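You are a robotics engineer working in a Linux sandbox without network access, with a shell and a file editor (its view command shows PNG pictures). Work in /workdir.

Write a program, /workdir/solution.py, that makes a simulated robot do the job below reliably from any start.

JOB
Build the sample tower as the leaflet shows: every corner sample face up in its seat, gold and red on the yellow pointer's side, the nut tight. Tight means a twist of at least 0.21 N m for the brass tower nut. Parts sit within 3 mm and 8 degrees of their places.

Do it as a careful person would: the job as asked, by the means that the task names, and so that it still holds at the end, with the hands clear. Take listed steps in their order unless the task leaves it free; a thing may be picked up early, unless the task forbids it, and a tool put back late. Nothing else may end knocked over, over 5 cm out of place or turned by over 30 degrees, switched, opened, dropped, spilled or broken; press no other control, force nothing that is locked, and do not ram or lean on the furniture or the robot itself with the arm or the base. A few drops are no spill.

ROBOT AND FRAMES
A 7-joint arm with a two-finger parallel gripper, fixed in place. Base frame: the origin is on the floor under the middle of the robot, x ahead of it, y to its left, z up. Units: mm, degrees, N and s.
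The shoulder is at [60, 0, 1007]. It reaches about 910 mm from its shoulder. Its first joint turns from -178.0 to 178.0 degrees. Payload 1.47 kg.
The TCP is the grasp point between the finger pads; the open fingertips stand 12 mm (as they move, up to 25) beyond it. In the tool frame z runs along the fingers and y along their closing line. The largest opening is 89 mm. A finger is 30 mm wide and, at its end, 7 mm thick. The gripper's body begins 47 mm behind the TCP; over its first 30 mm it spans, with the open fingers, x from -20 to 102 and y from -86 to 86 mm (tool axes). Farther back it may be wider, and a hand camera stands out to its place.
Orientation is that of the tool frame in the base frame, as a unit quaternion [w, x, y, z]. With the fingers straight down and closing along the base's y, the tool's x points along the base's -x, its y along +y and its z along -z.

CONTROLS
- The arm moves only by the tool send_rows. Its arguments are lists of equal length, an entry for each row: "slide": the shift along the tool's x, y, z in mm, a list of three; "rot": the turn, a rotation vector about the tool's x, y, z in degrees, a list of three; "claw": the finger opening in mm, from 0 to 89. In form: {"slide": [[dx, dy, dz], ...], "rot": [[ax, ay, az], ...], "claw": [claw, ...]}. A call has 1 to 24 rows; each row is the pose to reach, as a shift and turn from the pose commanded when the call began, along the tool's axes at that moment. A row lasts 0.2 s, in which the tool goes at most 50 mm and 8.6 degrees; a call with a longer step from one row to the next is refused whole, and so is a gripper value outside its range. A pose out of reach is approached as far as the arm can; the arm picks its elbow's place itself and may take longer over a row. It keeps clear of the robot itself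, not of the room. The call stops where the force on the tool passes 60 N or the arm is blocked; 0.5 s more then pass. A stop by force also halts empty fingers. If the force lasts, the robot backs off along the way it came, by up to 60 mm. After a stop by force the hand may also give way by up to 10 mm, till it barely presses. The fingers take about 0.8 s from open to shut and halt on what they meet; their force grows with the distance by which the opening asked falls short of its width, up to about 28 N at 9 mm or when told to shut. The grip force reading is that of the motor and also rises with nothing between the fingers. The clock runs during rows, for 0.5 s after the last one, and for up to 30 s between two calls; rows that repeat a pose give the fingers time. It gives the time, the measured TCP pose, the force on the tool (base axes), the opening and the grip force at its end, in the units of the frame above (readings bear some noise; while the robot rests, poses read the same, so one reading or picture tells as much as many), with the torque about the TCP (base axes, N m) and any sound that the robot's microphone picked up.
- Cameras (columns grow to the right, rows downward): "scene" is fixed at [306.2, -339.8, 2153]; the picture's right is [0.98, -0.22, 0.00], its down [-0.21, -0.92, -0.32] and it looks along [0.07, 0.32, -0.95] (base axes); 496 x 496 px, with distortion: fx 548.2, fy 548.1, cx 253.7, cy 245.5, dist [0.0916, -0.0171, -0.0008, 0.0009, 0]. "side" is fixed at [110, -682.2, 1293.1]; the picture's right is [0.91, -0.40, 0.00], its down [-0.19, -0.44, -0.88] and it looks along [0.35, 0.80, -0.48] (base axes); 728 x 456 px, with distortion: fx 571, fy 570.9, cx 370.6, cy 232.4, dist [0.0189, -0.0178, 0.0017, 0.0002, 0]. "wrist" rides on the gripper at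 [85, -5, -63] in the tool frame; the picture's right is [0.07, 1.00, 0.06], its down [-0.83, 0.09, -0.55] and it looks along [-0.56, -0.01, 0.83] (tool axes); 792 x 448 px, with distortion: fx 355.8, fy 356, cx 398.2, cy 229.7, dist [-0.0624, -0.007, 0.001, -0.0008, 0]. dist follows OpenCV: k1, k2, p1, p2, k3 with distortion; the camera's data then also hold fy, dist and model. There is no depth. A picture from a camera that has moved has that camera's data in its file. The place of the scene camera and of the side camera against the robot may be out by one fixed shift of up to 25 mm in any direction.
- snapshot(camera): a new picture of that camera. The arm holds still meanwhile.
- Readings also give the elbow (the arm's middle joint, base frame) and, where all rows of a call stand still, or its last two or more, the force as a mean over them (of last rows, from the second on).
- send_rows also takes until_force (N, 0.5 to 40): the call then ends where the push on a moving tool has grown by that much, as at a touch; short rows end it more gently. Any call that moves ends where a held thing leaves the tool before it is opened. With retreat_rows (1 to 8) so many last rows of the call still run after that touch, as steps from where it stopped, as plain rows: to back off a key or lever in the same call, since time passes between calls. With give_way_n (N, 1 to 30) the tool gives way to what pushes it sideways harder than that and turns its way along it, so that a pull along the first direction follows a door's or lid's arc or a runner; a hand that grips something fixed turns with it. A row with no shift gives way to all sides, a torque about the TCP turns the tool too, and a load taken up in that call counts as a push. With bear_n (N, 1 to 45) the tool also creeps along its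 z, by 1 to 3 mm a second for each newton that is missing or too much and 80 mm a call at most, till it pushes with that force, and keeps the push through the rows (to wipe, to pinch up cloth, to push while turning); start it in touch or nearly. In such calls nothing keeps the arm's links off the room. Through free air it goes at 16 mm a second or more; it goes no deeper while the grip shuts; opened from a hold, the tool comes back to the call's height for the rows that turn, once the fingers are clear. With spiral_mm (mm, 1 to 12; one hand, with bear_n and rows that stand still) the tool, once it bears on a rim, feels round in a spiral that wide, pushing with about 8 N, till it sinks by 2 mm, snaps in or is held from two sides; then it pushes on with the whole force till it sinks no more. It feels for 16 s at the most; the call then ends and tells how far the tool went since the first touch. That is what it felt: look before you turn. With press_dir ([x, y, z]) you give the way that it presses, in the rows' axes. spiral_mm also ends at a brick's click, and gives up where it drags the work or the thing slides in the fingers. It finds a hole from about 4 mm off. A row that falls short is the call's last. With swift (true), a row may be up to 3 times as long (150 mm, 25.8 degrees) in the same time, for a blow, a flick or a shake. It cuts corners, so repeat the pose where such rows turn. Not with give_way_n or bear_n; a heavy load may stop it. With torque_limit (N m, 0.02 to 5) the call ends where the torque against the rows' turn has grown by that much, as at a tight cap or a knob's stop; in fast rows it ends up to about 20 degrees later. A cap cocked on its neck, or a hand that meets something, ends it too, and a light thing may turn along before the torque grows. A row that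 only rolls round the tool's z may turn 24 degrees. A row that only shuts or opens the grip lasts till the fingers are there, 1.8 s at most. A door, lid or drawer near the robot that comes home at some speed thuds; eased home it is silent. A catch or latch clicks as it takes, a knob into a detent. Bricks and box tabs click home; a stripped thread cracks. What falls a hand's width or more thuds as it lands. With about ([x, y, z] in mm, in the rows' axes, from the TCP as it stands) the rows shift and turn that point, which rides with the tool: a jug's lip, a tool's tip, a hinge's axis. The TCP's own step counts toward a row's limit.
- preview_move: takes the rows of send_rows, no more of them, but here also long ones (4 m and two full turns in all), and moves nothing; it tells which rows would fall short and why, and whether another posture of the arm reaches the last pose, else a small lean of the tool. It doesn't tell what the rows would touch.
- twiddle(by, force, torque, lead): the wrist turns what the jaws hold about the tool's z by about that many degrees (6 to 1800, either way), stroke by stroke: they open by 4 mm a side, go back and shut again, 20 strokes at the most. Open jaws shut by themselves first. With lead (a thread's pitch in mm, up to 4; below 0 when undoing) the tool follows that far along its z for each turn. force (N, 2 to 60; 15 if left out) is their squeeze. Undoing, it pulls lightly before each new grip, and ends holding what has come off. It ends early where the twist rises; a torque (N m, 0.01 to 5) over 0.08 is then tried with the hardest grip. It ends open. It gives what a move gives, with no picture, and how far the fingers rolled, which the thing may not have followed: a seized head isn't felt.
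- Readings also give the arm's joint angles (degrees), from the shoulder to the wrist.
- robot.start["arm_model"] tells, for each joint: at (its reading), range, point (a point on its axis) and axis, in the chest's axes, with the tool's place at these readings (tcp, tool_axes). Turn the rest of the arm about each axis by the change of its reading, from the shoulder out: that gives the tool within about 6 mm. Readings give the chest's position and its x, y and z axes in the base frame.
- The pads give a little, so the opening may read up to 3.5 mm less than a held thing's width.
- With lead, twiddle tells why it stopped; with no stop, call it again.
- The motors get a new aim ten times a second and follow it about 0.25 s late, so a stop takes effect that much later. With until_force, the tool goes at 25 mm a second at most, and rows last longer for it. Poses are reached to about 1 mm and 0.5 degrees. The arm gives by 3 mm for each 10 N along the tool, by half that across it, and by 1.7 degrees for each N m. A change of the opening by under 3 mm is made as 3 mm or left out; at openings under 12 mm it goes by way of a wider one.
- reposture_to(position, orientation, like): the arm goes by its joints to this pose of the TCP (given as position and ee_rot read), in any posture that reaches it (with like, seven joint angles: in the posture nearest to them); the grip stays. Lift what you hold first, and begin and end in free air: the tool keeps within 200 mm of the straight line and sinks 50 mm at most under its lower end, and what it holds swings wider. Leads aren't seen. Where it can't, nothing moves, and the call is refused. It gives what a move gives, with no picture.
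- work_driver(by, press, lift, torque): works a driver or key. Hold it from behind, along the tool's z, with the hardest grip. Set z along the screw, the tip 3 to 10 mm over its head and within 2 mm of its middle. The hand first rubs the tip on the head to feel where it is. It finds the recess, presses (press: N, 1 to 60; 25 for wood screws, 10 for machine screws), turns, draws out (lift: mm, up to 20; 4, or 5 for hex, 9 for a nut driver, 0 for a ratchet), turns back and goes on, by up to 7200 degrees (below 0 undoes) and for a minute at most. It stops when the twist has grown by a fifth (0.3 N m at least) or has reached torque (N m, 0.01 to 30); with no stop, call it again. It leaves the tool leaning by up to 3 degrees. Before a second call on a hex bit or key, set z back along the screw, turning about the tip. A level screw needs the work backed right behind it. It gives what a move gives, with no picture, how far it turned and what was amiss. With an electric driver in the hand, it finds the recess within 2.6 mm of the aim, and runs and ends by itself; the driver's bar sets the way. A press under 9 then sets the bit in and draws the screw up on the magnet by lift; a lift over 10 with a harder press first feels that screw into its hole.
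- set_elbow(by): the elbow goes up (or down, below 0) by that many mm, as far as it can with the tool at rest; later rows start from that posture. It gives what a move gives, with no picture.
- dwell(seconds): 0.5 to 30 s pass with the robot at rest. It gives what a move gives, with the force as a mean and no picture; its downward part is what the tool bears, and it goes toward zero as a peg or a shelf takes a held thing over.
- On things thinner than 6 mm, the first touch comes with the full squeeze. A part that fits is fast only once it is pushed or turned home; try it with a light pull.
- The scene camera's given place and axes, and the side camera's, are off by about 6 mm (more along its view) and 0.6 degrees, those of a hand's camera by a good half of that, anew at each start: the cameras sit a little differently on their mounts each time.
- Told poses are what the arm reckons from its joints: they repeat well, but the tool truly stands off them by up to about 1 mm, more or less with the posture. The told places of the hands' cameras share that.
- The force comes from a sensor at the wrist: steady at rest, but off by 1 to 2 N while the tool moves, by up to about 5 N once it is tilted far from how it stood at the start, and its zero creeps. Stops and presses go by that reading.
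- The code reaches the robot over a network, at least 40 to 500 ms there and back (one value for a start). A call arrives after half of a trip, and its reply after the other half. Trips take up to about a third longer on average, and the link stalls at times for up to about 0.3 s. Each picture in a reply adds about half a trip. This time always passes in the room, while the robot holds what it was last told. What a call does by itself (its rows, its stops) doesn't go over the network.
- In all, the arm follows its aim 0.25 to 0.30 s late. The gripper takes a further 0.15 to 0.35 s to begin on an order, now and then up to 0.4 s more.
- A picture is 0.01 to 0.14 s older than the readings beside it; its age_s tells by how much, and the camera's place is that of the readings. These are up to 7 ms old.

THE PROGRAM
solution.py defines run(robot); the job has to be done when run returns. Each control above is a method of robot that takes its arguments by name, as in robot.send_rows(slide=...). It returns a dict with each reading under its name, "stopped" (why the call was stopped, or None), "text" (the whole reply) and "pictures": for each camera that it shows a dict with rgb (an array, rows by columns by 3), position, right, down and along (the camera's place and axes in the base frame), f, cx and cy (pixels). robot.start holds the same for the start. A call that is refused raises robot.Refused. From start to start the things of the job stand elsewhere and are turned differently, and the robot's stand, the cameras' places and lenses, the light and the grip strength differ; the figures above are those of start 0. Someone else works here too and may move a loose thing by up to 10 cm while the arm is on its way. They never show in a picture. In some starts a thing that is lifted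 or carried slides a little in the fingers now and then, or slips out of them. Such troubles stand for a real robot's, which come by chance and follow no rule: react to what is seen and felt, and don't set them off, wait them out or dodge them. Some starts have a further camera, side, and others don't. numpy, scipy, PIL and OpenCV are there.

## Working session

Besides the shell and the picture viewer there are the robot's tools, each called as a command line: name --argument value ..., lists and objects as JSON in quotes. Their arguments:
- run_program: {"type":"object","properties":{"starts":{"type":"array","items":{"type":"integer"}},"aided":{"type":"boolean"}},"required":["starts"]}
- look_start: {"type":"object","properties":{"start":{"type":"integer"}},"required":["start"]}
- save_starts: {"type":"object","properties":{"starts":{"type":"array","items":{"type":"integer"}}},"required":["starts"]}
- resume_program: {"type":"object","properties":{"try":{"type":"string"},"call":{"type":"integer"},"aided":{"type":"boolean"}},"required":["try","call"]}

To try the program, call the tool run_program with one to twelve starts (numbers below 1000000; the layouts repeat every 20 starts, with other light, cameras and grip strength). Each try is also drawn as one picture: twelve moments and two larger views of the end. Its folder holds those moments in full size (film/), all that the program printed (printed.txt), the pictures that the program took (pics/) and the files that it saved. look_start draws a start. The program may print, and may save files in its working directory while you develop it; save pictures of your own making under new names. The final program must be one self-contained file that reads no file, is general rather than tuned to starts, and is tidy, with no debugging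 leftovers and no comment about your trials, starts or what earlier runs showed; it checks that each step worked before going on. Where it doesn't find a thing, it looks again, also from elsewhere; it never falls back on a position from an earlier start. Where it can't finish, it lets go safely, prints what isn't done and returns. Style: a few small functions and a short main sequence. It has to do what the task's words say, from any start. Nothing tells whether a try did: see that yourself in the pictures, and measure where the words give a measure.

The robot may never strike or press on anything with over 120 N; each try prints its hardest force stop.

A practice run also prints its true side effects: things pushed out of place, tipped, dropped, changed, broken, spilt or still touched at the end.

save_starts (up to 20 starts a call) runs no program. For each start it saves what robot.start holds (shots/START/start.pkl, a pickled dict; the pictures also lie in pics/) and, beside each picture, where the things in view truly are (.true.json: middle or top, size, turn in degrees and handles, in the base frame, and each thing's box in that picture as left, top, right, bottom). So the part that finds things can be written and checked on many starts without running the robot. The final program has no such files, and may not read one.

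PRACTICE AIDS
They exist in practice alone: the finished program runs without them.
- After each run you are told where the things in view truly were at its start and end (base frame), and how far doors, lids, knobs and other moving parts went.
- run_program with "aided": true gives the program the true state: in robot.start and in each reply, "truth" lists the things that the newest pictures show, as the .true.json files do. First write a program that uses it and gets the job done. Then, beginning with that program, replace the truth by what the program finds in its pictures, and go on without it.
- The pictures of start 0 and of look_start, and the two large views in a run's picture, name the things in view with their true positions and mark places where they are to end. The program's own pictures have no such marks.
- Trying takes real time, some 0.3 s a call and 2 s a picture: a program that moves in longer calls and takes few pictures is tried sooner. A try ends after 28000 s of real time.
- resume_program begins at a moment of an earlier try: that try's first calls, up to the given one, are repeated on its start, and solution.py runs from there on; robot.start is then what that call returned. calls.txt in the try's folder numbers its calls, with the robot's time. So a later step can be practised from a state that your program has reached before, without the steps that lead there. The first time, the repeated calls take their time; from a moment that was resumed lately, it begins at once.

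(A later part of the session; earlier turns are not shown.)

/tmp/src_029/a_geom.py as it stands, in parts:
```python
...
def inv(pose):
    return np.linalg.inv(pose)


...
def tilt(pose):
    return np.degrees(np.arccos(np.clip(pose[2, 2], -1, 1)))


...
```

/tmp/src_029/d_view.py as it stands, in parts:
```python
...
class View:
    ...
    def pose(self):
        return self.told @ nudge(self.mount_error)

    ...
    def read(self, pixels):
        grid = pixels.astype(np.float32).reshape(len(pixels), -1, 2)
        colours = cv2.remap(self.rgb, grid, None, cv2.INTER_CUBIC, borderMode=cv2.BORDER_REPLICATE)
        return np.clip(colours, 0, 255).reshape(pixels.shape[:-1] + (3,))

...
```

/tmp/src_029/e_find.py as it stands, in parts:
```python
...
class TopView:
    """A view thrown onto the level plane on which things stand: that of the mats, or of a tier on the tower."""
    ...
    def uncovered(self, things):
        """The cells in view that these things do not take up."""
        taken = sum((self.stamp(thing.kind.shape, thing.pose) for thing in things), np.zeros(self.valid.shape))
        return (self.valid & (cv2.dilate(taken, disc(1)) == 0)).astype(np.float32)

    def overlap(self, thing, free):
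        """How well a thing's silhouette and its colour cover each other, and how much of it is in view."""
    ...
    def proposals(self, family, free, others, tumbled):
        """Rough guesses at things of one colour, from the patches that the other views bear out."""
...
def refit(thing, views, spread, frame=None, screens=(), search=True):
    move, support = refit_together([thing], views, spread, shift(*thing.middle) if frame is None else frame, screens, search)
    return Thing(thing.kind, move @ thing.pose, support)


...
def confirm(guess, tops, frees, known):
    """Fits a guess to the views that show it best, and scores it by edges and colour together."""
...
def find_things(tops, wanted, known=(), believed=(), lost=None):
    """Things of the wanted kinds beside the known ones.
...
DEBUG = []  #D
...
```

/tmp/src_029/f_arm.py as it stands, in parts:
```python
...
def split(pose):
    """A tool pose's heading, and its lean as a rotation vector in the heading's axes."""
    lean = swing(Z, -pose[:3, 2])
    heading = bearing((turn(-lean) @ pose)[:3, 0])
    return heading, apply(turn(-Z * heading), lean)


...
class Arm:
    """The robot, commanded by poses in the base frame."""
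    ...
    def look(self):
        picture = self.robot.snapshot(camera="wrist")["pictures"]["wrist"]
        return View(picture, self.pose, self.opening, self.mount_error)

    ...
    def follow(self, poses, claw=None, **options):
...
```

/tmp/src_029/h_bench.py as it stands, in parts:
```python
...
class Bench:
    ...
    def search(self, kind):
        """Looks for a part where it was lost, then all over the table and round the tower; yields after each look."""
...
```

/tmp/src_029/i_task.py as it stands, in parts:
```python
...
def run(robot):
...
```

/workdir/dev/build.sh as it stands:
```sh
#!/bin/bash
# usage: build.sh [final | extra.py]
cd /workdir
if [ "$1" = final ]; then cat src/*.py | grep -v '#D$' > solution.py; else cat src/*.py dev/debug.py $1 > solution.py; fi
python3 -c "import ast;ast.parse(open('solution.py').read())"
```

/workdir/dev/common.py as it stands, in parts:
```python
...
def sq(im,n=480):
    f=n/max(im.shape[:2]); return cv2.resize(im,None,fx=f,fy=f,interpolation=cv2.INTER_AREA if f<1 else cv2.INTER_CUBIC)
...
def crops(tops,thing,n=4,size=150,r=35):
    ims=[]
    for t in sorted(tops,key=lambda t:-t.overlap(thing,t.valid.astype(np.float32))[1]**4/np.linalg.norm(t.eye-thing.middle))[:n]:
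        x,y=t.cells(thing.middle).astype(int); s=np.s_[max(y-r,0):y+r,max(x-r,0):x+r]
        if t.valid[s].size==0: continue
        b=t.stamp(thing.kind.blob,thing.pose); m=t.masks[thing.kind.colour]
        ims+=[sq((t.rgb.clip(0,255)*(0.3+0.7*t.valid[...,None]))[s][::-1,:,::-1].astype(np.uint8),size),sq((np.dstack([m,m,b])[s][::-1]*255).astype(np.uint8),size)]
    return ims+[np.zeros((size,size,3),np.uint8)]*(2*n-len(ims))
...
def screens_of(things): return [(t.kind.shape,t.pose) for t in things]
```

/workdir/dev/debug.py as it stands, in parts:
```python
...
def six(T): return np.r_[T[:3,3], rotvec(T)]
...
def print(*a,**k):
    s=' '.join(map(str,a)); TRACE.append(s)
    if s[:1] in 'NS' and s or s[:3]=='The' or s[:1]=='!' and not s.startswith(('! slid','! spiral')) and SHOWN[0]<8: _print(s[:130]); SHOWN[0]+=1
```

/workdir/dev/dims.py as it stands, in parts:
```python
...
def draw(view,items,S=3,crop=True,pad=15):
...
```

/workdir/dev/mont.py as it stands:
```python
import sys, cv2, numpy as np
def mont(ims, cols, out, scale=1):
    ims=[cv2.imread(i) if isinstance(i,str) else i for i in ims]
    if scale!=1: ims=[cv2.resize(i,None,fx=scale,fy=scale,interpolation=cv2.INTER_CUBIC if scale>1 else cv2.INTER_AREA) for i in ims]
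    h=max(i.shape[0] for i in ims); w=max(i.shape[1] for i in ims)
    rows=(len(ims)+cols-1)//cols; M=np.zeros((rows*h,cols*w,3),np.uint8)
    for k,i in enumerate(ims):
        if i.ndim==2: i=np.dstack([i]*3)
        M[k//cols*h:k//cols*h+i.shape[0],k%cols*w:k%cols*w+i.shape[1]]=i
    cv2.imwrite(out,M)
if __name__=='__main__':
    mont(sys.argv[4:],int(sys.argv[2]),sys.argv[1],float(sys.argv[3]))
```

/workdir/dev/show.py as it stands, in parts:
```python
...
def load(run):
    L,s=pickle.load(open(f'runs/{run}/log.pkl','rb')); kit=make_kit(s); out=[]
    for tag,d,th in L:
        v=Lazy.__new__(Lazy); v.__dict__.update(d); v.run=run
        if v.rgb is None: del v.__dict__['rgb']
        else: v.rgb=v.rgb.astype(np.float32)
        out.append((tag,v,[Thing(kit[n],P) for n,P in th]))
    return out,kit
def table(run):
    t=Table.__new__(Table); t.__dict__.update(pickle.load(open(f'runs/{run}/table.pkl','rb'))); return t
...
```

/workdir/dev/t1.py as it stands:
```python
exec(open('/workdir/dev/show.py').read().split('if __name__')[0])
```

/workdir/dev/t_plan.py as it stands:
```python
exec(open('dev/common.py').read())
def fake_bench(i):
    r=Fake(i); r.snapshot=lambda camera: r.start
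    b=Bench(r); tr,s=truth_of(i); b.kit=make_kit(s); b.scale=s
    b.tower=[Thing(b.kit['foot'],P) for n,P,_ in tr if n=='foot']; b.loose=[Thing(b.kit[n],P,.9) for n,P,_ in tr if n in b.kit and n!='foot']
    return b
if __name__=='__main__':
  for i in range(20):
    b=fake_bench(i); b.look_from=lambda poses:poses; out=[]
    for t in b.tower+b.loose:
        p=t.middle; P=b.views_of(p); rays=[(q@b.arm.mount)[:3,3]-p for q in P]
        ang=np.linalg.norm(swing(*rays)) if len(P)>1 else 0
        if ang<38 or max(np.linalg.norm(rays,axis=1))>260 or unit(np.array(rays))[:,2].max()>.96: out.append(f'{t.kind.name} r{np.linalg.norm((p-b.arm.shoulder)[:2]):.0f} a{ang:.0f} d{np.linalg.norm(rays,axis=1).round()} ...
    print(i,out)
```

View /workdir/v/a.png

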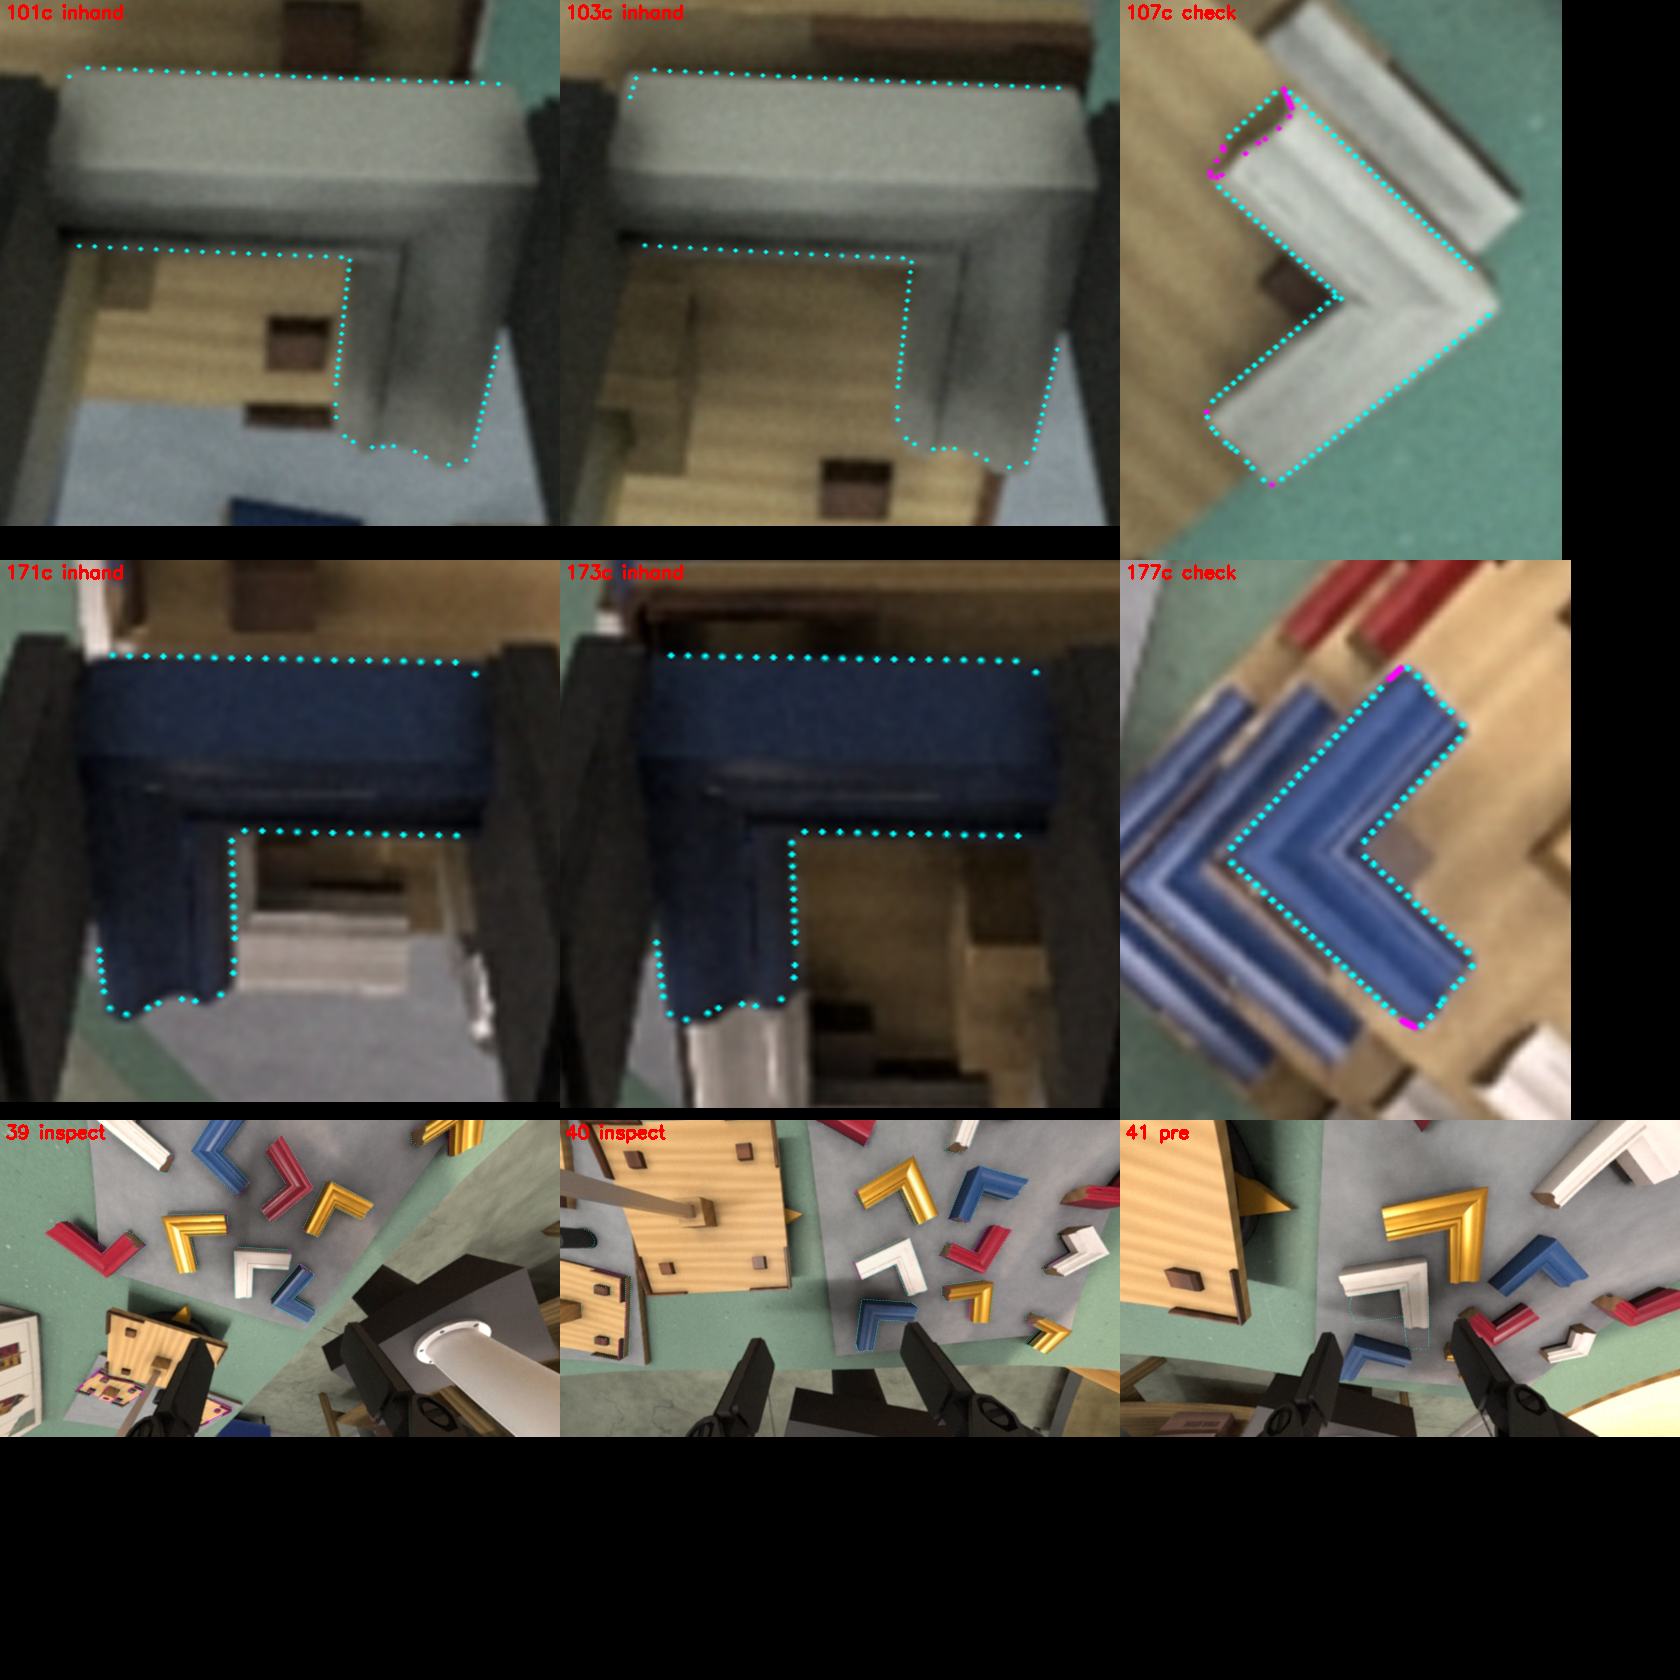

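```bash
cd /workdir && cat > dev/t17.py <<'E'
# per laid sample: config, in-hand total change, check offset in tool axes
exec(open('dev/show.py').read().split("if __name__")[0])
import re
np.set_printoptions(precision=2,suppress=True,linewidth=200)
def vec(l): return np.array([float(x) for x in re.search(r'\[(.*?)\]',l).group(1).split()])
G={}
for pre in sys.argv[1:]:
  for r in sorted(glob.glob('runs/%s*'%pre)):
    L,kit=load(r[5:]); cur=None
    for l in open(r+'/trace.txt'):
        m=re.search(r'(\w+ \w+ sample) at',l)
        if m: cur=dict(name=m.group(1),ih=[],low=[],t=[])
        if cur is None: continue
        if l.startswith(('  inhand','! slid')): cur['ih'].append(vec(l)); cur['k']=int(re.search(r'#(\d+)',l).group(1))
        if l.startswith('  lower'): cur['low'].append(vec(l))
        if l.startswith('  CHECK'):
            if len(cur['ih'])==2 and len(cur['low'])==2:
                _,v,th=L[cur['k']]; H=inv(v.hand)@th[0].pose; c=vec(l); R=H[:3,:3]
                out=np.sign(R@(1,1,0))[:2]   # outward directions in tool axes
                key=(pre,'wide' if v.opening>30 else 'narrow','away' if out[0]>0 else 'toward')
                d=sum(cur['ih']); d[1]*=-1
                row=np.r_[(R@c[:3])[:2]*out,c[2],d[:2]*out,d[2],d[4]*out[0],(R@cur['low'][1][:3])[:2]*out,cur['low'][1][2]]
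                G.setdefault(key,[]).append(row)
                if c[2]>1.5 and row[:2].max()>1: print(r[5:],cur['name'],key[1:],row)
            cur=None
print('cols: check outx outy z | inhand outx outy z ry | lower outx outy z')
for k in sorted(G): A=np.array(G[k]); print(k,len(A),'\n  med',np.median(A,0),'\n  sd ',A.std(0))
E
python3 dev/t17.py 022 029; cat runs/022*/trace.txt runs/029*/trace.txt | grep "^  pre" | awk -F']' '{split($2,a," "); print a[1]}' | sort -n | head -30 | tr '\n' ' '
```

```text
022_start2 large red sample ('wide', 'toward') [ 1.09  0.21  1.7  -0.5  -0.7   0.4  -0.3   0.2  -0.2   0.2 ]
022_start2 small white sample ('wide', 'away') [ 3.26  0.5   2.6  -2.7   0.3  -3.6   1.    0.38 -0.2  -0.9 ]
022_start8 small white sample ('wide', 'away') [ 4.91  0.19  2.7  -3.4  -0.3  -5.4   4.6   0.89  0.7  -0.1 ]
029_start200 medium white sample ('wide', 'away') [ 1.83  0.37  2.6  -1.2  -0.2  -2.5   0.7   0.6  -0.2  -0.3 ]
029_start218 small blue sample ('wide', 'away') [ 2.05 -0.69  2.2   0.3   0.3   0.5   1.2   0.4  -0.4  -0.1 ]
cols: check outx outy z | inhand outx outy z ry | lower outx outy z
('022', 'narrow', 'away') 2 
  med [-0.3  -0.1   0.6   0.25  0.65  0.15  0.2  -0.15  0.65 -0.7 ] 
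  sd  [0.1  0.   0.   0.25 0.45 0.35 0.1  0.15 0.15 0.2 ]
('022', 'narrow', 'toward') 1 
  med [-0.6 -0.3  0.4 -0.4  0.1  0.7  0.  -1.  -0.4 -0.4] 
  sd  [0. 0. 0. 0. 0. 0. 0. 0. 0. 0.]
('022', 'wide', 'away') 78 
  med [ 0.   -0.    0.1   0.05  0.    0.15  0.15  0.05  0.   -0.2 ] 
  sd  [0.93 0.45 0.84 1.04 0.46 1.36 1.25 0.51 0.44 0.54]
('022', 'wide', 'toward') 61 
  med [ 0.11  0.1  -0.1  -0.3  -0.1   0.5  -0.5  -0.2  -0.   -0.3 ] 
  sd  [0.49 0.52 0.75 0.82 0.5  0.9  2.26 0.4  0.36 0.48]
('029', 'narrow', 'away') 1 
  med [ 0.28 -0.1   1.1   0.4   0.8  -2.    4.2   0.24 -0.4  -0.8 ] 
  sd  [0. 0. 0. 0. 0. 0. 0. 0. 0. 0.]
('029', 'narrow', 'toward') 1 
  med [-0.1   0.79  0.3  -1.1   0.9   0.4   0.4   0.1   0.2   0.  ] 
  sd  [0. 0. 0. 0. 0. 0. 0. 0. 0. 0.]
('029', 'wide', 'away') 71 
  med [-0.2  0.1  0.   0.3 -0.1  0.2  0.1  0.   0.  -0.4] 
  sd  [0.6  0.4  0.73 0.72 0.51 1.05 1.19 0.45 0.38 0.48]
('029', 'wide', 'toward') 74 
  med [ 0.06  0.4  -0.1  -0.2  -0.1   0.35 -0.3  -0.08  0.1  -0.4 ] 
  sd  [0.36 0.44 0.79 0.64 0.52 1.1  1.98 0.38 0.4  0.37]
0.10 0.15 0.17 0.24 0.27 0.27 0.31 0.32 0.32 0.32 0.39 0.40 0.49 0.57 0.58 0.58 0.62 0.63 0.65 0.65 0.67 0.67 0.68 0.68 0.69 0.69 0.70 0.70 0.70 0.71 
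```

```bash
cd /workdir && head -2 runs/029_start204/trace.txt | cut -c1-400; grep "^!" runs/029_start204/trace.txt | cut -c1-90 | tail -n +8; grep " at \[" runs/029_start204/trace.txt | awk '{printf "%s_%s:%s ", $1,$2,$(NF-1)}'; echo; head -2 runs/029_start215/trace.txt | cut -c1-400;  grep " at \[" runs/029_start215/trace.txt | awk '{printf "%s_%s:%s ", $1,$2,$(NF-1)}'; grep -m1 -B1 "weak" runs/029_start215/trace.txt runs/029_start204/trace.txt | cut -c1-150; python3 dev/show.py 029_start204 | cut -c1-200
```

```text
cal 6 [ 3.5  0.2 -3.   0.2  0.3  0.1] 0.970 0.83 f 196.70 [ 95.4   5.8 -64.6] #5 @34
found 19 [('sleeve', 0.71)] #13 @34
! overview for sleeve @455
! not there sleeve [311.5 231.4 767.5] @503
! not there sleeve [322.6 645.  758.7] @507
! not there sleeve [266.6 450.9 769.6] @511
! not there sleeve [315.  639.1 768.7] @516
! 1230.90 sleeve : the sleeve was not found [336. 630. 880.] 88.50 @516
! not there sleeve [276.5 406.9 770.3] @531
! not there sleeve [238.1 499.5 770.3] @535
! not there sleeve [322.5 645.  758.6] @539
! overview for sleeve @539
! not there sleeve [740.4 375.9 778.8] @589
! overview for sleeve @589
! not there sleeve [322.1 645.1 758.6] @615
! not there sleeve [278.8 409.6 769.1] @619
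! 1548.50 sleeve : the sleeve was not found [485. 396. 855.] 88.50 @643
! overview for sleeve @657
! weak sleeve at [322.7 634.  759.4] tilt 90.00 0.67 @680
! not there sleeve [741.  376.2 778. ] @711
! overview for sleeve @711
! weak sleeve at [322.8 634.  759.6] tilt 90.00 0.66 @758
! regrasp sleeve 90.00 90.00 [379.  449.9 768.7] [ 0.  0. 38.] @758
! regrasp small tier 0.00 0.00 [558.1  17.9 756.8] [ 0.  0. 38.] @798
! not in place @935
sleeve_at:0.81 large_tier:0.90 large_white:0.70 large_blue:0.80 large_red:0.76 large_gold:0.73 sleeve_at:0.85 medium_tier:0.89 medium_white:0.72 medium_blue:0.83 medium_red:0.81 medium_gold:0.75 !_weak:0.67 !_weak:0.67 !_weak:0.66 sleeve_at:0.76 small_tier:0.89 small_tier:0.91 small_white:0.77 small_blue:0.70 small_red:0.83 small_gold:0.71 small_gold:0.71 header_at:0.90 nut_at:0.86 
cal 8 [2.7 0.3 1.3 0.  0.5 0.2] 1.005 0.85 f 354.30 [ 92.2  -4.5 -65. ] #7 @41
found 20 [] #15 @41
sleeve_at:0.92 large_tier:0.92 large_tier:0.92 !_weak:0.68 !_weak:0.66 large_blue:0.84 large_blue:0.85 large_red:0.87 large_gold:0.90 sleeve_at:0.86 medium_tier:0.92 medium_white:0.72 medium_blue:0.89 medium_red:0.87 medium_gold:0.87 sleeve_at:0.84 small_tier:0.91 small_tier:0.90 small_tier:0.90 !_weak:0.69 small_white:0.71 small_blue:0.82 small_red:0.87 small_gold:0.84 header_at:0.90 nut_at:0.90 runs/029_start215/trace.txt- inspect [465.7  59.3 763.4] 18 / 18 #43 @120
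runs/029_start215/trace.txt:! weak large white sample at [466.   58.9 755.3] tilt 0.00 0.68 @120
--
runs/029_start204/trace.txt- inspect [322.3 645.3 756.8] 8 / 8 #134 @410
runs/029_start204/trace.txt:! weak sleeve at [322.7 633.9 758.7] tilt 90.00 0.67 @410
0:cal 1:cal 2:cal 3:cal 4:cal 5:cal 6:survey 7:survey 8:survey 9:survey 10:survey 11:survey 12:survey 13:survey 14:tower 15:tower 16:tower 17:inspect 18:inspect 19:pre 20:inhand 21:rod 22:tower 23:tow
```

```bash
cd /workdir && python3 dev/show.py 029_start204 133 134 133c 134c 029_start215 42c 43c
```

```text
(no output)
```

View /workdir/v/a.png

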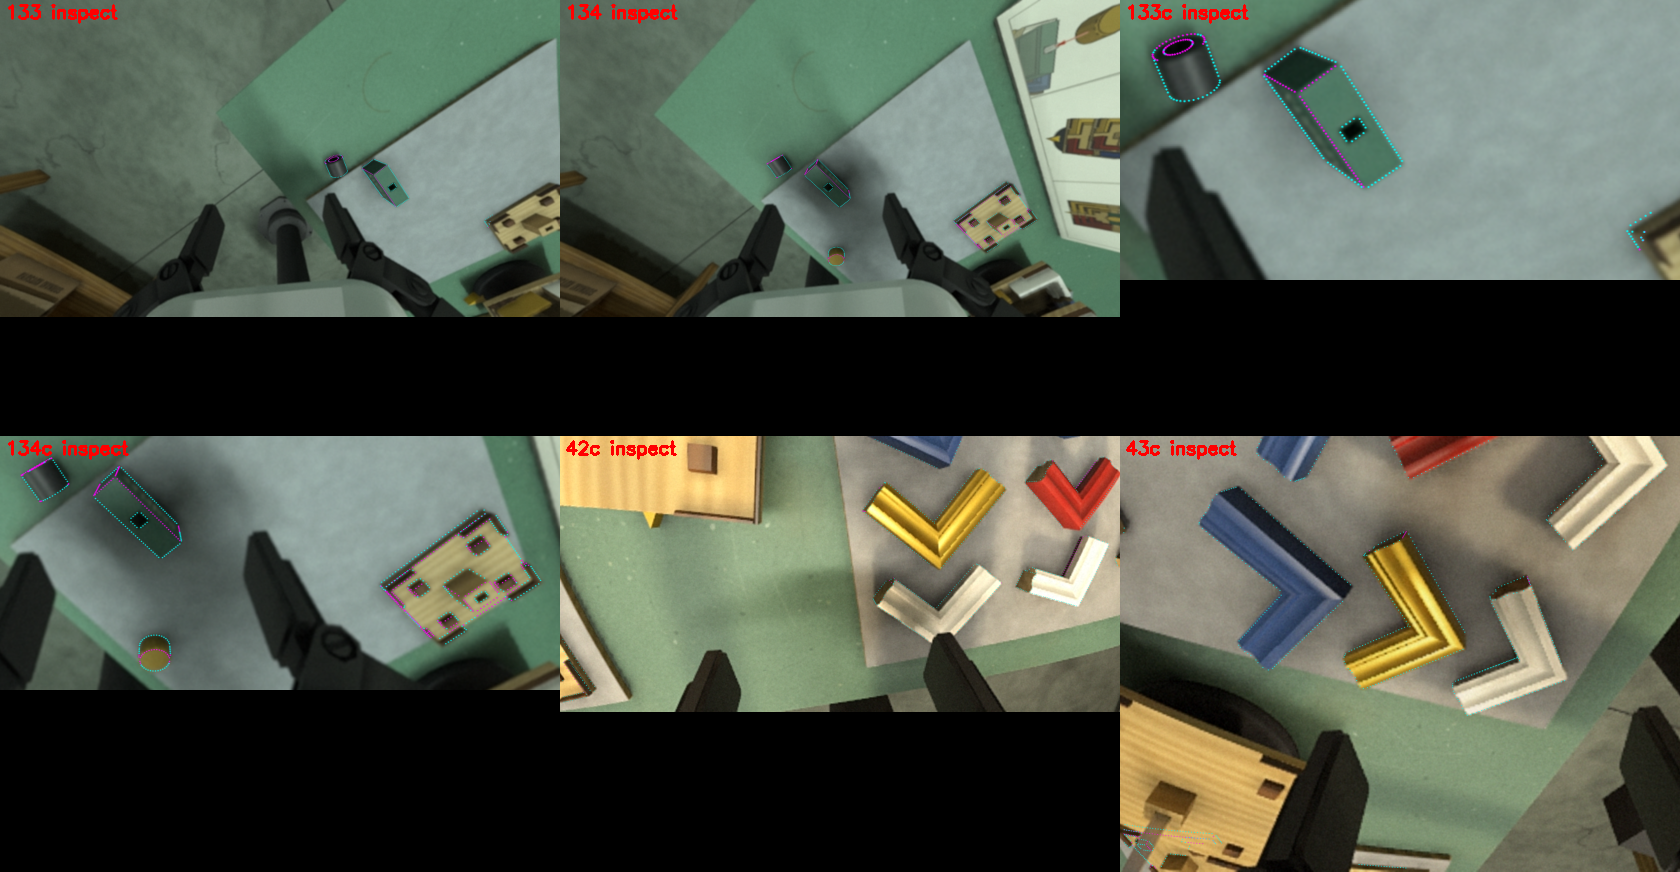

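```bash
cd /workdir && cat dev/common.py dev/t9.py | cut -c1-260; sed -n 1,25p dev/t14.py | cut -c1-260; nproc
```

```text
import pickle, sys, time, glob, json
sys.path.insert(0,'dev')
from mont import mont
for f in sorted(glob.glob('src/*.py')): exec(compile(open(f).read(),f,'exec'))
np.set_printoptions(precision=2,suppress=True,linewidth=170)
def sq(im,n=480):
    f=n/max(im.shape[:2]); return cv2.resize(im,None,fx=f,fy=f,interpolation=cv2.INTER_AREA if f<1 else cv2.INTER_CUBIC)
def draw(view,items,S=3,crop=True,pad=15):
    im=cv2.resize(view.rgb[:,:,::-1].astype(np.uint8),None,fx=S,fy=S,interpolation=cv2.INTER_CUBIC); A=[np.zeros((0,2))]
    for shape,T in items:
        e=Edges(view,shape,inv(view.pose)@T,3,())
        for p,w in zip(e.pixels,e.weights):
            if w>0.05: cv2.circle(im,tuple(np.round(((p+.5)*S-.5)*16).astype(int)),14,(255,255,0) if w>.5 else (255,0,255),-1,cv2.LINE_AA,4)
        A.append(e.pixels)
    A=np.vstack(A)
    if crop and len(A):
        a=np.maximum(A.min(0)-pad,0).astype(int)*S; b=(A.max(0)+pad).astype(int)*S; im=im[a[1]:b[1],a[0]:b[0]]
    return im
def truth_of(i):
    T={}
    for f in glob.glob(f'shots/{i%20}/pics/*.true.json'):
        for t in json.load(open(f))['things']: T[(t['name'],tuple(t['centre']))]=t
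    out=[]
    for t in T.values():
        n=t['name'].replace('corner ','').replace('black ','').replace('tower ','')
        P=shift(*t['centre'])@turn(Z*(t['yaw']+(180 if 'sample' in n else 270 if n=='foot' else 0)))@shift(-14.5*t['size'][2]/190 if n=='foot' else 0,0,-t['size'][2]/2)
        out.append((n,P,t['tilt']))
        if n=='foot': s=t['size'][2]/190.
    return out,s
class Fake:
    def __init__(s,i): s.start=pickle.load(open(f'shots/{i}/start.pkl','rb'))
def start_view(i):
    r=Fake(i); a=Arm(r); return View(r.start['pictures']['wrist'],a.pose,a.opening,np.zeros(6))
def log_views(path,err=None):
    log,tr=pickle.load(open(path,'rb')); err=np.zeros(6) if err is None else err
    return [(t,View(p,h,o,err)) for t,p,h,o in log]
def crops(tops,thing,n=4,size=150,r=35):
    ims=[]
    for t in sorted(tops,key=lambda t:-t.overlap(thing,t.valid.astype(np.float32))[1]**4/np.linalg.norm(t.eye-thing.middle))[:n]:
        x,y=t.cells(thing.middle).astype(int); s=np.s_[max(y-r,0):y+r,max(x-r,0):x+r]
        if t.valid[s].size==0: continue
        b=t.stamp(thing.kind.blob,thing.pose); m=t.masks[thing.kind.colour]
        ims+=[sq((t.rgb.clip(0,255)*(0.3+0.7*t.valid[...,None]))[s][::-1,:,::-1].astype(np.uint8),size),sq((np.dstack([m,m,b])[s][::-1]*255).astype(np.uint8),size)]
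    return ims+[np.zeros((size,size,3),np.uint8)]*(2*n-len(ims))
def six(T): return np.r_[T[:3,3], rotvec(T)]
def screens_of(things): return [(t.kind.shape,t.pose) for t in things]
exec(open('/workdir/dev/t1.py').read())
exec(open('dev/t_plan.py').read().split('if __name')[0].split('\n',1)[1])
say=print; keep=lambda *a:''
def bench_at(run,ks,n_done):
    L,kit=load(run); b=fake_bench(int(run.split('start')[1])%20); b.kit=kit; b.table=table(run)
    b.tower=[[th for g,v,th in L[:ks[0]] if g=='tower'][-1][0]]+[th[0] for g,v,th in L[:ks[0]] if g=='check'][:n_done]
    b.loose=[Thing(t.kind,t.pose,.8) for t in L[ks[0]][2]]; b.views_of=lambda *a:[L[k][1] for k in ks]
    return b
if __name__=='__main__':
  print([int(np.linalg.norm((fake_bench(i).tower[0].pose[:2,3]-(60,0)))) for i in range(20)])
  for run,ks,n,p in(('017_start4',(135,136),12,(320,645,760)),('017_start15',(168,169),14,(618,92,754))):
    b=bench_at(run,ks,n); kind=b.needed[0]; b.loose=[t for t in b.loose if t.kind.name!='small gold sample']; b.inspect(np.array(p,float),kind); part=[t for t in b.loose if t.kind is kind][0]
    for _ in range(3):
        t0=time.time(); pl=Planner(b,part); g=plan(b,pl,part)
        print(kind.name,part.pose[:3,3],'tilt %.0f direct %.1f'%(tilt(part.pose),g.cost))
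        if g.cost<7: break
        d=plan_regrasp(b,pl,part); print('  %.0fs'%(time.time()-t0),d.cost,d.width,split(d.start@d.hold),split(d.goal@d.hold),d.hold[:3,3])
        b.loose.remove(part); part=Thing(kind,d.goal,.8); b.loose.append(part); b.ledge=b.ledge[:0]
exec(open('/workdir/dev/t9.py').read().split("\nif __name__")[0])
def tower_at(b,run,k):
    L,kit=load(run); tr=open(f'runs/{run}/trace.txt').read().split('\n'); T=[]
    for i,l in enumerate(tr):
        if 'CHECK' in l and int(l.split('#')[1].split()[0])<k and not(tr[i+1].startswith((' @','! not in'))):
            t=L[int(l.split('#')[1].split()[0])][2][0]; T.append(Thing(b.kit[t.kind.name],t.pose))
    b.tower=b.tower[:1]+T
def chain(b,part,verbose=True):
    kind=part.kind; out=[]; ledge=b.ledge; loose=b.loose; b.loose=[t for t in loose if t.kind is not kind]+[part]
    for _ in range(5):
        t0=time.time(); pl=Planner(b,part); g=plan(b,pl,part); d=plan_regrasp(b,pl,part) if g.cost>7 else Grasp(np.inf)
        ok=g.cost<min(d.cost+4,30); w=g if ok else d
        out.append('%s t%.0f c%.0f'%('go' if ok else 're',tilt(part.pose),w.cost)+(' w%.0f l%.0f'%(w.width,180-tilt(w.start@w.hold))+'U'*(len(w.way)>2) if w.cost<1e3 else '')+' %.0fs'%(time.time()-t0))
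        if ok or d.cost>45: break
        b.loose.remove(part); part=Thing(kind,d.goal,.8); b.loose.append(part); b.ledge=b.ledge[:0]
    b.ledge,b.loose=ledge,loose
    return ok,out
if __name__=='__main__':
  for run,ks,p in(('022_start18',(160,161),(357,62,750)),('022_start8',(213,244),(600,75,750)),('022_start8',(213,218),(600,75,750)),('022_start2',(138,139),(517,133,757))):
    b=bench_at(run,ks,0); tower_at(b,run,ks[0]); kind=b.needed[0]; b.loose=[t for t in b.loose if t.kind is not kind]; p=np.array(p,float)
    b.inspect(p,kind); b.look_from=lambda P:P
    print([ (b.arm.polar(q)[3:].round(), (q@b.arm.mount)[:3,3].round()) for q in Bench.views_of(b,p)])
    for part in [t for t in b.loose if t.kind is kind]: print(kind.name,part.pose[:3,3],part.score,chain(b,part))
2
```

```bash
cd /workdir && cat > dev/t18.py <<'E'
# edge / colour scores of true targets in close inspections
exec(open('dev/show.py').read().split("if __name__")[0])
import re,os
from multiprocessing import Pool
cv2.setNumThreads(1)
def cases(run):
    L,kit=load(run); k=None
    for l in open(f'runs/{run}/trace.txt'):
        if l.startswith(' inspect'): k=int(re.search(r'#(\d+)',l).group(1))
        m=re.search(r'(?:! weak )?([a-z ]+) at \[(.*?)\]',l)
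        if m and 'tilt' in l:
            p=np.array(m.group(2).split(),float); t=min(L[k][2],key=lambda t:np.linalg.norm(t.pose[:3,3]-p))
            ks=[j for j in (k-1,k) if L[j][0]=='inspect' and L[k][1].call-L[j][1].call<6]
            yield k,t,[L[j][1] for j in ks]
def one(run):
    T=table(run); out=[]
    for k,t,views in cases(run):
        if len(sys.argv)>1 and t.kind.colour not in sys.argv[1].split(','): continue
        tops=[TopView(v,T) for v in views]; e=refit(t,views,(1,1,1,0,0,1),search=False)
        out.append((run,k,t.kind.name,t.kind.colour,e.score,[top.overlap(e,top.uncovered([]))[0] for top in tops]))
    return out
RUNS=[r[5:] for r in sorted(glob.glob('runs/022*')+glob.glob('runs/029*'))]
if __name__=='__main__':
    R=sum(Pool(2).map(one,RUNS),[]); pickle.dump(R,open('/tmp/t18.pkl','wb'))
    for c in sorted({r[3] for r in R}):
        A=[r for r in R if r[3]==c]; q=[0,3,10,50]
        print(c,len(A),'edge',np.percentile([r[4] for r in A],q),'col mean',np.percentile([np.mean(r[5]) for r in A],q),'col max',np.percentile([max(r[5]) for r in A],q))
        print('   ',[(r[0][2:],r[1]) for r in sorted(A,key=lambda r:r[4]+np.mean(r[5]))[:4]])
E
export OMP_NUM_THREADS=1 OPENBLAS_NUM_THREADS=1; time python3 dev/t18.py
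```

```text
black 81 edge [0.74 0.79 0.91 0.96] col mean [0.56 0.59 0.62 0.7 ] col max [0.6  0.62 0.66 0.73]
    [('9_start204', 196), ('9_start204', 216), ('9_start204', 134), ('9_start204', 219)]
blue 75 edge [0.72 0.75 0.79 0.88] col mean [0.61 0.75 0.78 0.84] col max [0.73 0.8  0.83 0.87]
    [('9_start204', 249), ('2_start12', 167), ('2_start11', 169), ('9_start218', 169)]
brass 23 edge [0.57 0.58 0.6  0.75] col mean [0.66 0.8  0.87 0.88] col max [0.69 0.82 0.88 0.89]
    [('9_start217', 278), ('2_start12', 205), ('9_start200', 216), ('2_start13', 200)]
gold 89 edge [0.38 0.4  0.63 0.76] col mean [0.36 0.4  0.74 0.84] col max [0.41 0.54 0.76 0.85]
    [('2_start8', 219), ('2_start8', 354), ('2_start8', 288), ('2_start8', 303)]
green 22 edge [0.83 0.84 0.87 0.91] col mean [0.78 0.82 0.86 0.9 ] col max [0.82 0.85 0.89 0.91]
    [('9_start208', 207), ('2_start9', 209), ('2_start12', 197), ('9_start217', 191)]
red 78 edge [0.53 0.74 0.78 0.88] col mean [0.48 0.75 0.78 0.85] col max [0.81 0.82 0.85 0.88]
    [('2_start2', 139), ('9_start203', 179), ('9_start204', 55), ('2_start2', 251)]
white 90 edge [0.69 0.75 0.79 0.89] col mean [0.51 0.53 0.58 0.75] col max [0.53 0.61 0.69 0.8 ]
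    [('9_start215', 61), ('9_start215', 43), ('9_start215', 194), ('9_start204', 35)]
wood 81 edge [0.76 0.76 0.79 0.85] col mean [0.76 0.92 0.94 0.95] col max [0.93 0.94 0.95 0.96]
    [('2_start9', 28), ('2_start9', 103), ('2_start9', 160), ('9_start216', 151)]
real	0m26.360s
user	0m48.186s
sys	0m1.420s
```

```bash
cd /workdir && cat > dev/t19.py <<'E'
# candidates in the inspections that ended in "not there"
exec(open('dev/show.py').read().split("if __name__")[0])
import re
from multiprocessing import Pool
cv2.setNumThreads(1)
def one(run):
    L,kit=load(run); T=table(run); out=[]
    for l in open(f'runs/{run}/trace.txt'):
        if l.startswith(' inspect'): k=int(re.search(r'#(\d+)',l).group(1))
        m=re.search(r'! not there ([a-z ]+) \[(.*?)\]',l)
        if m and L[k][0]=='inspect':
            p=np.array(m.group(2).split(),float); kind=kit[m.group(1)]
            if p[2]>T.level+60: continue
            views=[L[j][1] for j in (k-1,k) if L[j][0]=='inspect' and L[k][1].call-L[j][1].call<6]; tops=[TopView(v,T) for v in views]
            tower=[[th for g,v,th in L[:k] if g=='tower'][-1][0]]+[th[0] for g,v,th in L[:k] if g=='check']
            find_things(tops,[kind],tower+[t for t in L[k][2] if t.kind is not kind],[],None)
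            C=sorted([c for c in DEBUG if np.linalg.norm(c.middle-p)<50],key=lambda c:-c.score)[:2]
            out.append(f'{run[2:]} {k} {kind.name} {p.round()} '+' | '.join('%.2f e%.2f t%.0f'%(c.score,refit(c,views,(1,1,1,0,0,1),search=False).score,tilt(c.pose)) for c in C))
    return out
if __name__=='__main__':
    for r in sum(Pool(2).map(one,[r[5:] for r in sorted(glob.glob('runs/022*')+glob.glob('runs/029*')) if r[5:]!='022_start8']),[]): print(r)
E
export OMP_NUM_THREADS=1 OPENBLAS_NUM_THREADS=1; time python3 dev/t19.py
```

```text
2_start11 140 sleeve [398. 603. 741.] 
2_start18 159 small white sample [256. 252. 773.] 
2_start19 110 medium blue sample [504. -62. 748.] 
2_start2 137 medium red sample [519. 131. 763.] 0.77 e0.47 t0
2_start2 145 medium red sample [518. 135. 792.] 0.78 e0.73 t16
2_start2 261 small gold sample [851. 565. 782.] 
2_start2 270 small gold sample [809. 412. 787.] 
2_start7 132 medium gold sample [398. -85. 758.] 
9_start203 177 small red sample [ 516. -408.  760.] 
9_start204 92 medium white sample [685. 540. 765.] 
9_start204 152 sleeve [312. 231. 768.] 
9_start204 154 sleeve [323. 645. 759.] 0.58 e0.60 t96 | 0.56 e0.57 t20
9_start204 156 sleeve [267. 451. 770.] 
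9_start204 158 sleeve [315. 639. 769.] 0.59 e0.58 t90 | 0.54 e0.45 t16
9_start204 163 sleeve [276. 407. 770.] 0.43 e0.16 t0 | 0.30 e0.34 t90
9_start204 165 sleeve [238. 500. 770.] 0.45 e0.24 t0 | 0.45 e0.23 t0
9_start204 167 sleeve [322. 645. 759.] 0.67 e0.78 t90 | 0.48 e0.44 t0
9_start204 177 sleeve [740. 376. 779.] 0.39 e0.39 t90 | 0.35 e0.29 t0
9_start204 179 sleeve [322. 645. 759.] 0.62 e0.55 t90 | 0.56 e0.50 t104
9_start204 181 sleeve [279. 410. 769.] 0.35 e0.38 t90 | 0.32 e0.31 t0
9_start204 206 sleeve [741. 376. 778.] 0.39 e0.40 t90 | 0.33 e0.30 t0
9_start214 73 large gold sample [ 423. -138.  748.] 
9_start215 43 large white sample [747. 483. 782.] 
9_start215 51 large white sample [752. 529. 763.] 
9_start215 51 large white sample [717. 642. 764.] 
9_start215 59 large white sample [750. 534. 763.] 
9_start215 194 small white sample [1016. -120.  776.] 
9_start215 202 small white sample [317. 145. 775.] 
9_start215 204 small white sample [1022. -102.  776.] 
9_start215 214 small white sample [779. 398. 762.] 0.53 e0.42 t0 | 0.43 e0.34 t0
9_start217 217 nut [1030.  210.  765.] 
9_start217 240 nut [1032.  209.  764.] 
9_start217 288 nut [1031.  209.  766.] 
real	0m10.431s
user	0m15.777s
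sys	0m0.192s
```

```bash
cd /workdir && cat > /tmp/q.py <<'E'
exec(open('dev/show.py').read().split("if __name__")[0])
run='029_start204'; L,kit=load(run); T=table(run); t=[t for t in L[134][2] if t.kind.form=='sleeve'][0]; ims=[]
print(T.level,L[14][2][0].pose[2,3],t.middle,t.pose[:3,2])
for k in (134,154,158,179):
    views=[L[k-1][1],L[k][1]]; tops=[TopView(v,T) for v in views]; fr=[x.uncovered([]) for x in tops]
    c=confirm(t,tops,fr,[]); print(k,'%.2f'%c.score,[round(refit(c,[v],(1,1,1,0,0,1),search=False).score,2) for v in views],[round(x.overlap(c,f)[0],2) for x,f in zip(tops,fr)])
    for top,f in zip(tops,fr):
        for g in top.proposals([t.kind],f,tops,False):
            if np.linalg.norm(g.middle-t.middle)<30: c2=confirm(g,tops,fr,[]); print('   ',g.middle-t.middle,g.pose[:3,2],'%.2f -> %.2f'%(g.score,c2.score),c2.middle-t.middle,c2.pose[:3,2])
    ims+=crops(tops,c,2,200,20)+[sq(draw(v,screens_of([c]),S=6),200) for v in views]
mont(ims,6,'v/a.png')
E
python3 /tmp/q.py | sed 's/np.float..//g'
```

```text
756.8105897775813 748.2186517120701 [322.58 644.96 758.66] [-0.01  1.    0.  ]
134 0.67 [(0.68), (0.83)] [(0.67), (0.5)]
    [-2.46  1.6   9.2 ] [0. 0. 1.] 0.69 -> 0.50 [1.17 0.38 3.46] [0. 0. 1.]
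    [-2.46  1.6  10.07] [0.98 0.21 0.  ] 0.74 -> 0.49 [-1.77 -0.28 10.1 ] [0.99 0.13 0.09]
    [ 9.63 -2.42  9.2 ] [0. 0. 1.] 0.48 -> 0.50 [1.41 0.16 3.48] [0. 0. 1.]
    [11.63 -4.42 10.07] [-0.67  0.74  0.  ] 0.56 -> 0.37 [8.87 3.09 5.06] [-0.66  0.75  0.  ]
154 0.66 [(0.63), (0.86)] [(0.63), (0.52)]
    [-6.02  3.88  9.2 ] [0. 0. 1.] 0.62 -> 0.56 [-0.18 -0.57 -0.04] [-0.34  0.03  0.94]
    [-6.02  1.88 10.07] [0.98 0.21 0.  ] 0.67 -> 0.48 [-3.73 -0.16  9.25] [0.99 0.17 0.  ]
    [ 9.95 -1.02  9.2 ] [0. 0. 1.] 0.50 -> 0.48 [3.96 0.4  8.41] [0. 0. 1.]
    [ 9.95 -3.02 10.07] [0.31 0.95 0.  ] 0.57 -> 0.58 [3.65 0.78 3.35] [ 0.14  0.98 -0.1 ]
158 0.75 [(0.71), (0.95)] [(0.61), (0.7)]
    [-3.45  1.19  9.2 ] [0. 0. 1.] 0.64 -> 0.54 [ 2.32 -1.06  2.3 ] [ 0.25 -0.12  0.96]
    [-3.45 -0.81 10.07] [1. 0. 0.] 0.69 -> 0.58 [ 4.4  -3.4   5.06] [ 1.   -0.02  0.  ]
    [ 6.84 -5.7   9.2 ] [0. 0. 1.] 0.63 -> 0.51 [ 5.24 -2.31  4.9 ] [ 0.1  -0.19  0.98]
    [ 4.84 -3.7  10.07] [0.5  0.87 0.  ] 0.66 -> 0.53 [ 2.77 -1.13  3.67] [0.38 0.91 0.13]
179 0.68 [(0.83), (0.6)] [(0.71), (0.64)]
    [ 6.73 -5.49  9.2 ] [0. 0. 1.] 0.63 -> 0.53 [ 2.96 -2.3   2.39] [ 0.18 -0.27  0.95]
    [ 4.73 -5.49 10.07] [0.31 0.95 0.  ] 0.67 -> 0.62 [ 1.14 -0.64  2.04] [0.19 0.98 0.  ]
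    [-6.5   2.56  9.2 ] [0. 0. 1.] 0.62 -> 0.43 [-8.44  0.91  7.58] [0. 0. 1.]
    [-6.5   2.56 10.07] [0.98 0.21 0.  ] 0.68 -> 0.54 [ 0.57 -0.09  7.77] [0.96 0.26 0.1 ]
```

View /workdir/v/a.png

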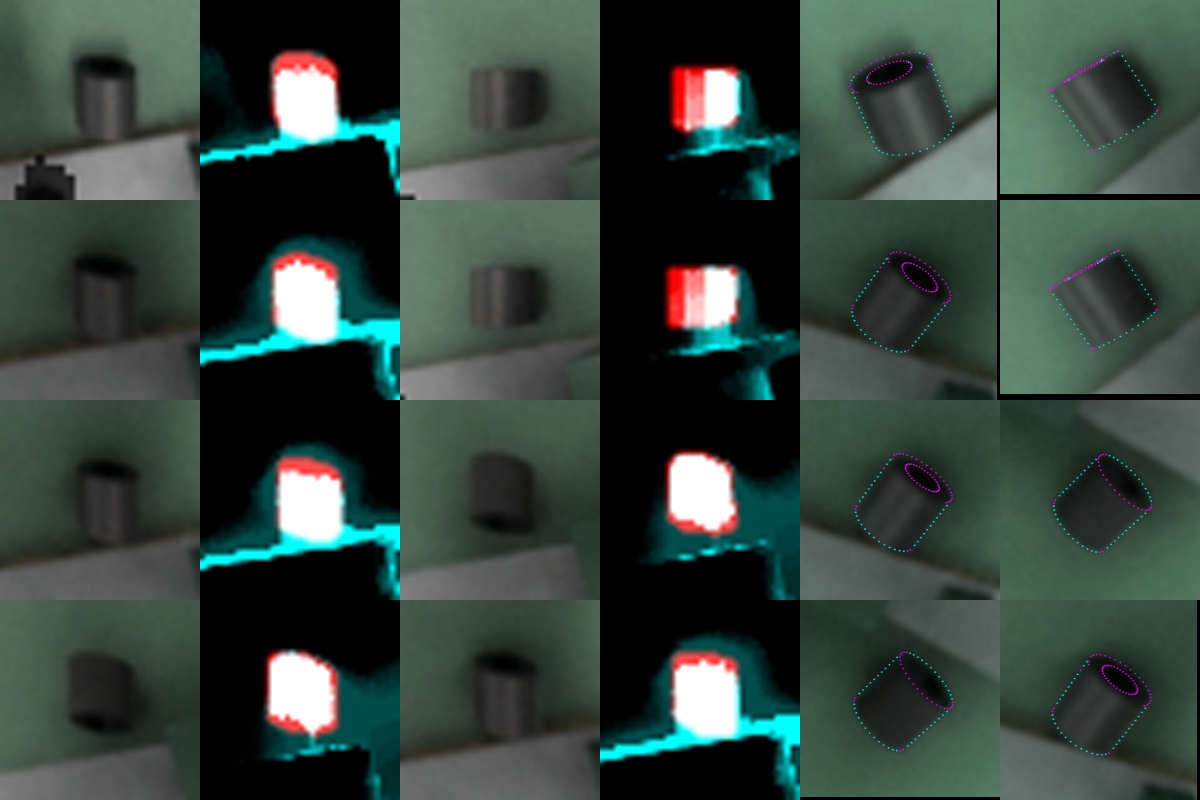

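```bash
cd /workdir && grep -c "slid" runs/029_start217/trace.txt; grep -n "stops so far" runs/022_start2/texts.txt | head -1 | sed 's/chest position.*axes: \[\[[^a-z]*//; s/joint angles.*stops so/stops so/' | cut -c1-420; sed -n 85,89p runs/029_start217/calls.txt | cut -c1-200; cat > dev/e8.py <<'E'
def _run(robot):
    arm=Arm(robot); hand=arm.pose
    def st(tag,r): _print(' ',tag,(r['stopped'] or '')[:60],six(inv(hand)@arm.pose),arm.force,arm.opening,r['grasp_force'])
    st('ease',arm.follow([hand]*3,25.5)); arm.look()
    for w in (25.5,25.5,27,29,35.5):
        st('shut',arm.follow([arm.pose]*3,0)); st('ease %.1f'%w,arm.follow([arm.pose]*3,w))
E
dev/build.sh dev/e8.py
```

```text
0
33:56 send_rows {'claw': 1, 'until_force': 5} | t: 172.8 position: [576.5, 488.5, 820.2] ee_rot: [-0.22, 0.678, -0.668, -0.212] ft_force: [0.8, 1.4, 1.0] torque: [-0.25, 0.09, 0.08] gripper_width: 34.4 grasp_force: 0.1 stops so far: 1 stopped in row 1: the arm was blocked (forearm on something outside); the commanded pose is now the measured one
85 197.5 s send_rows
86 197.7 s snapshot
87 200.3 s send_rows
88 201.9 s send_rows
89 203.4 s send_rows
```

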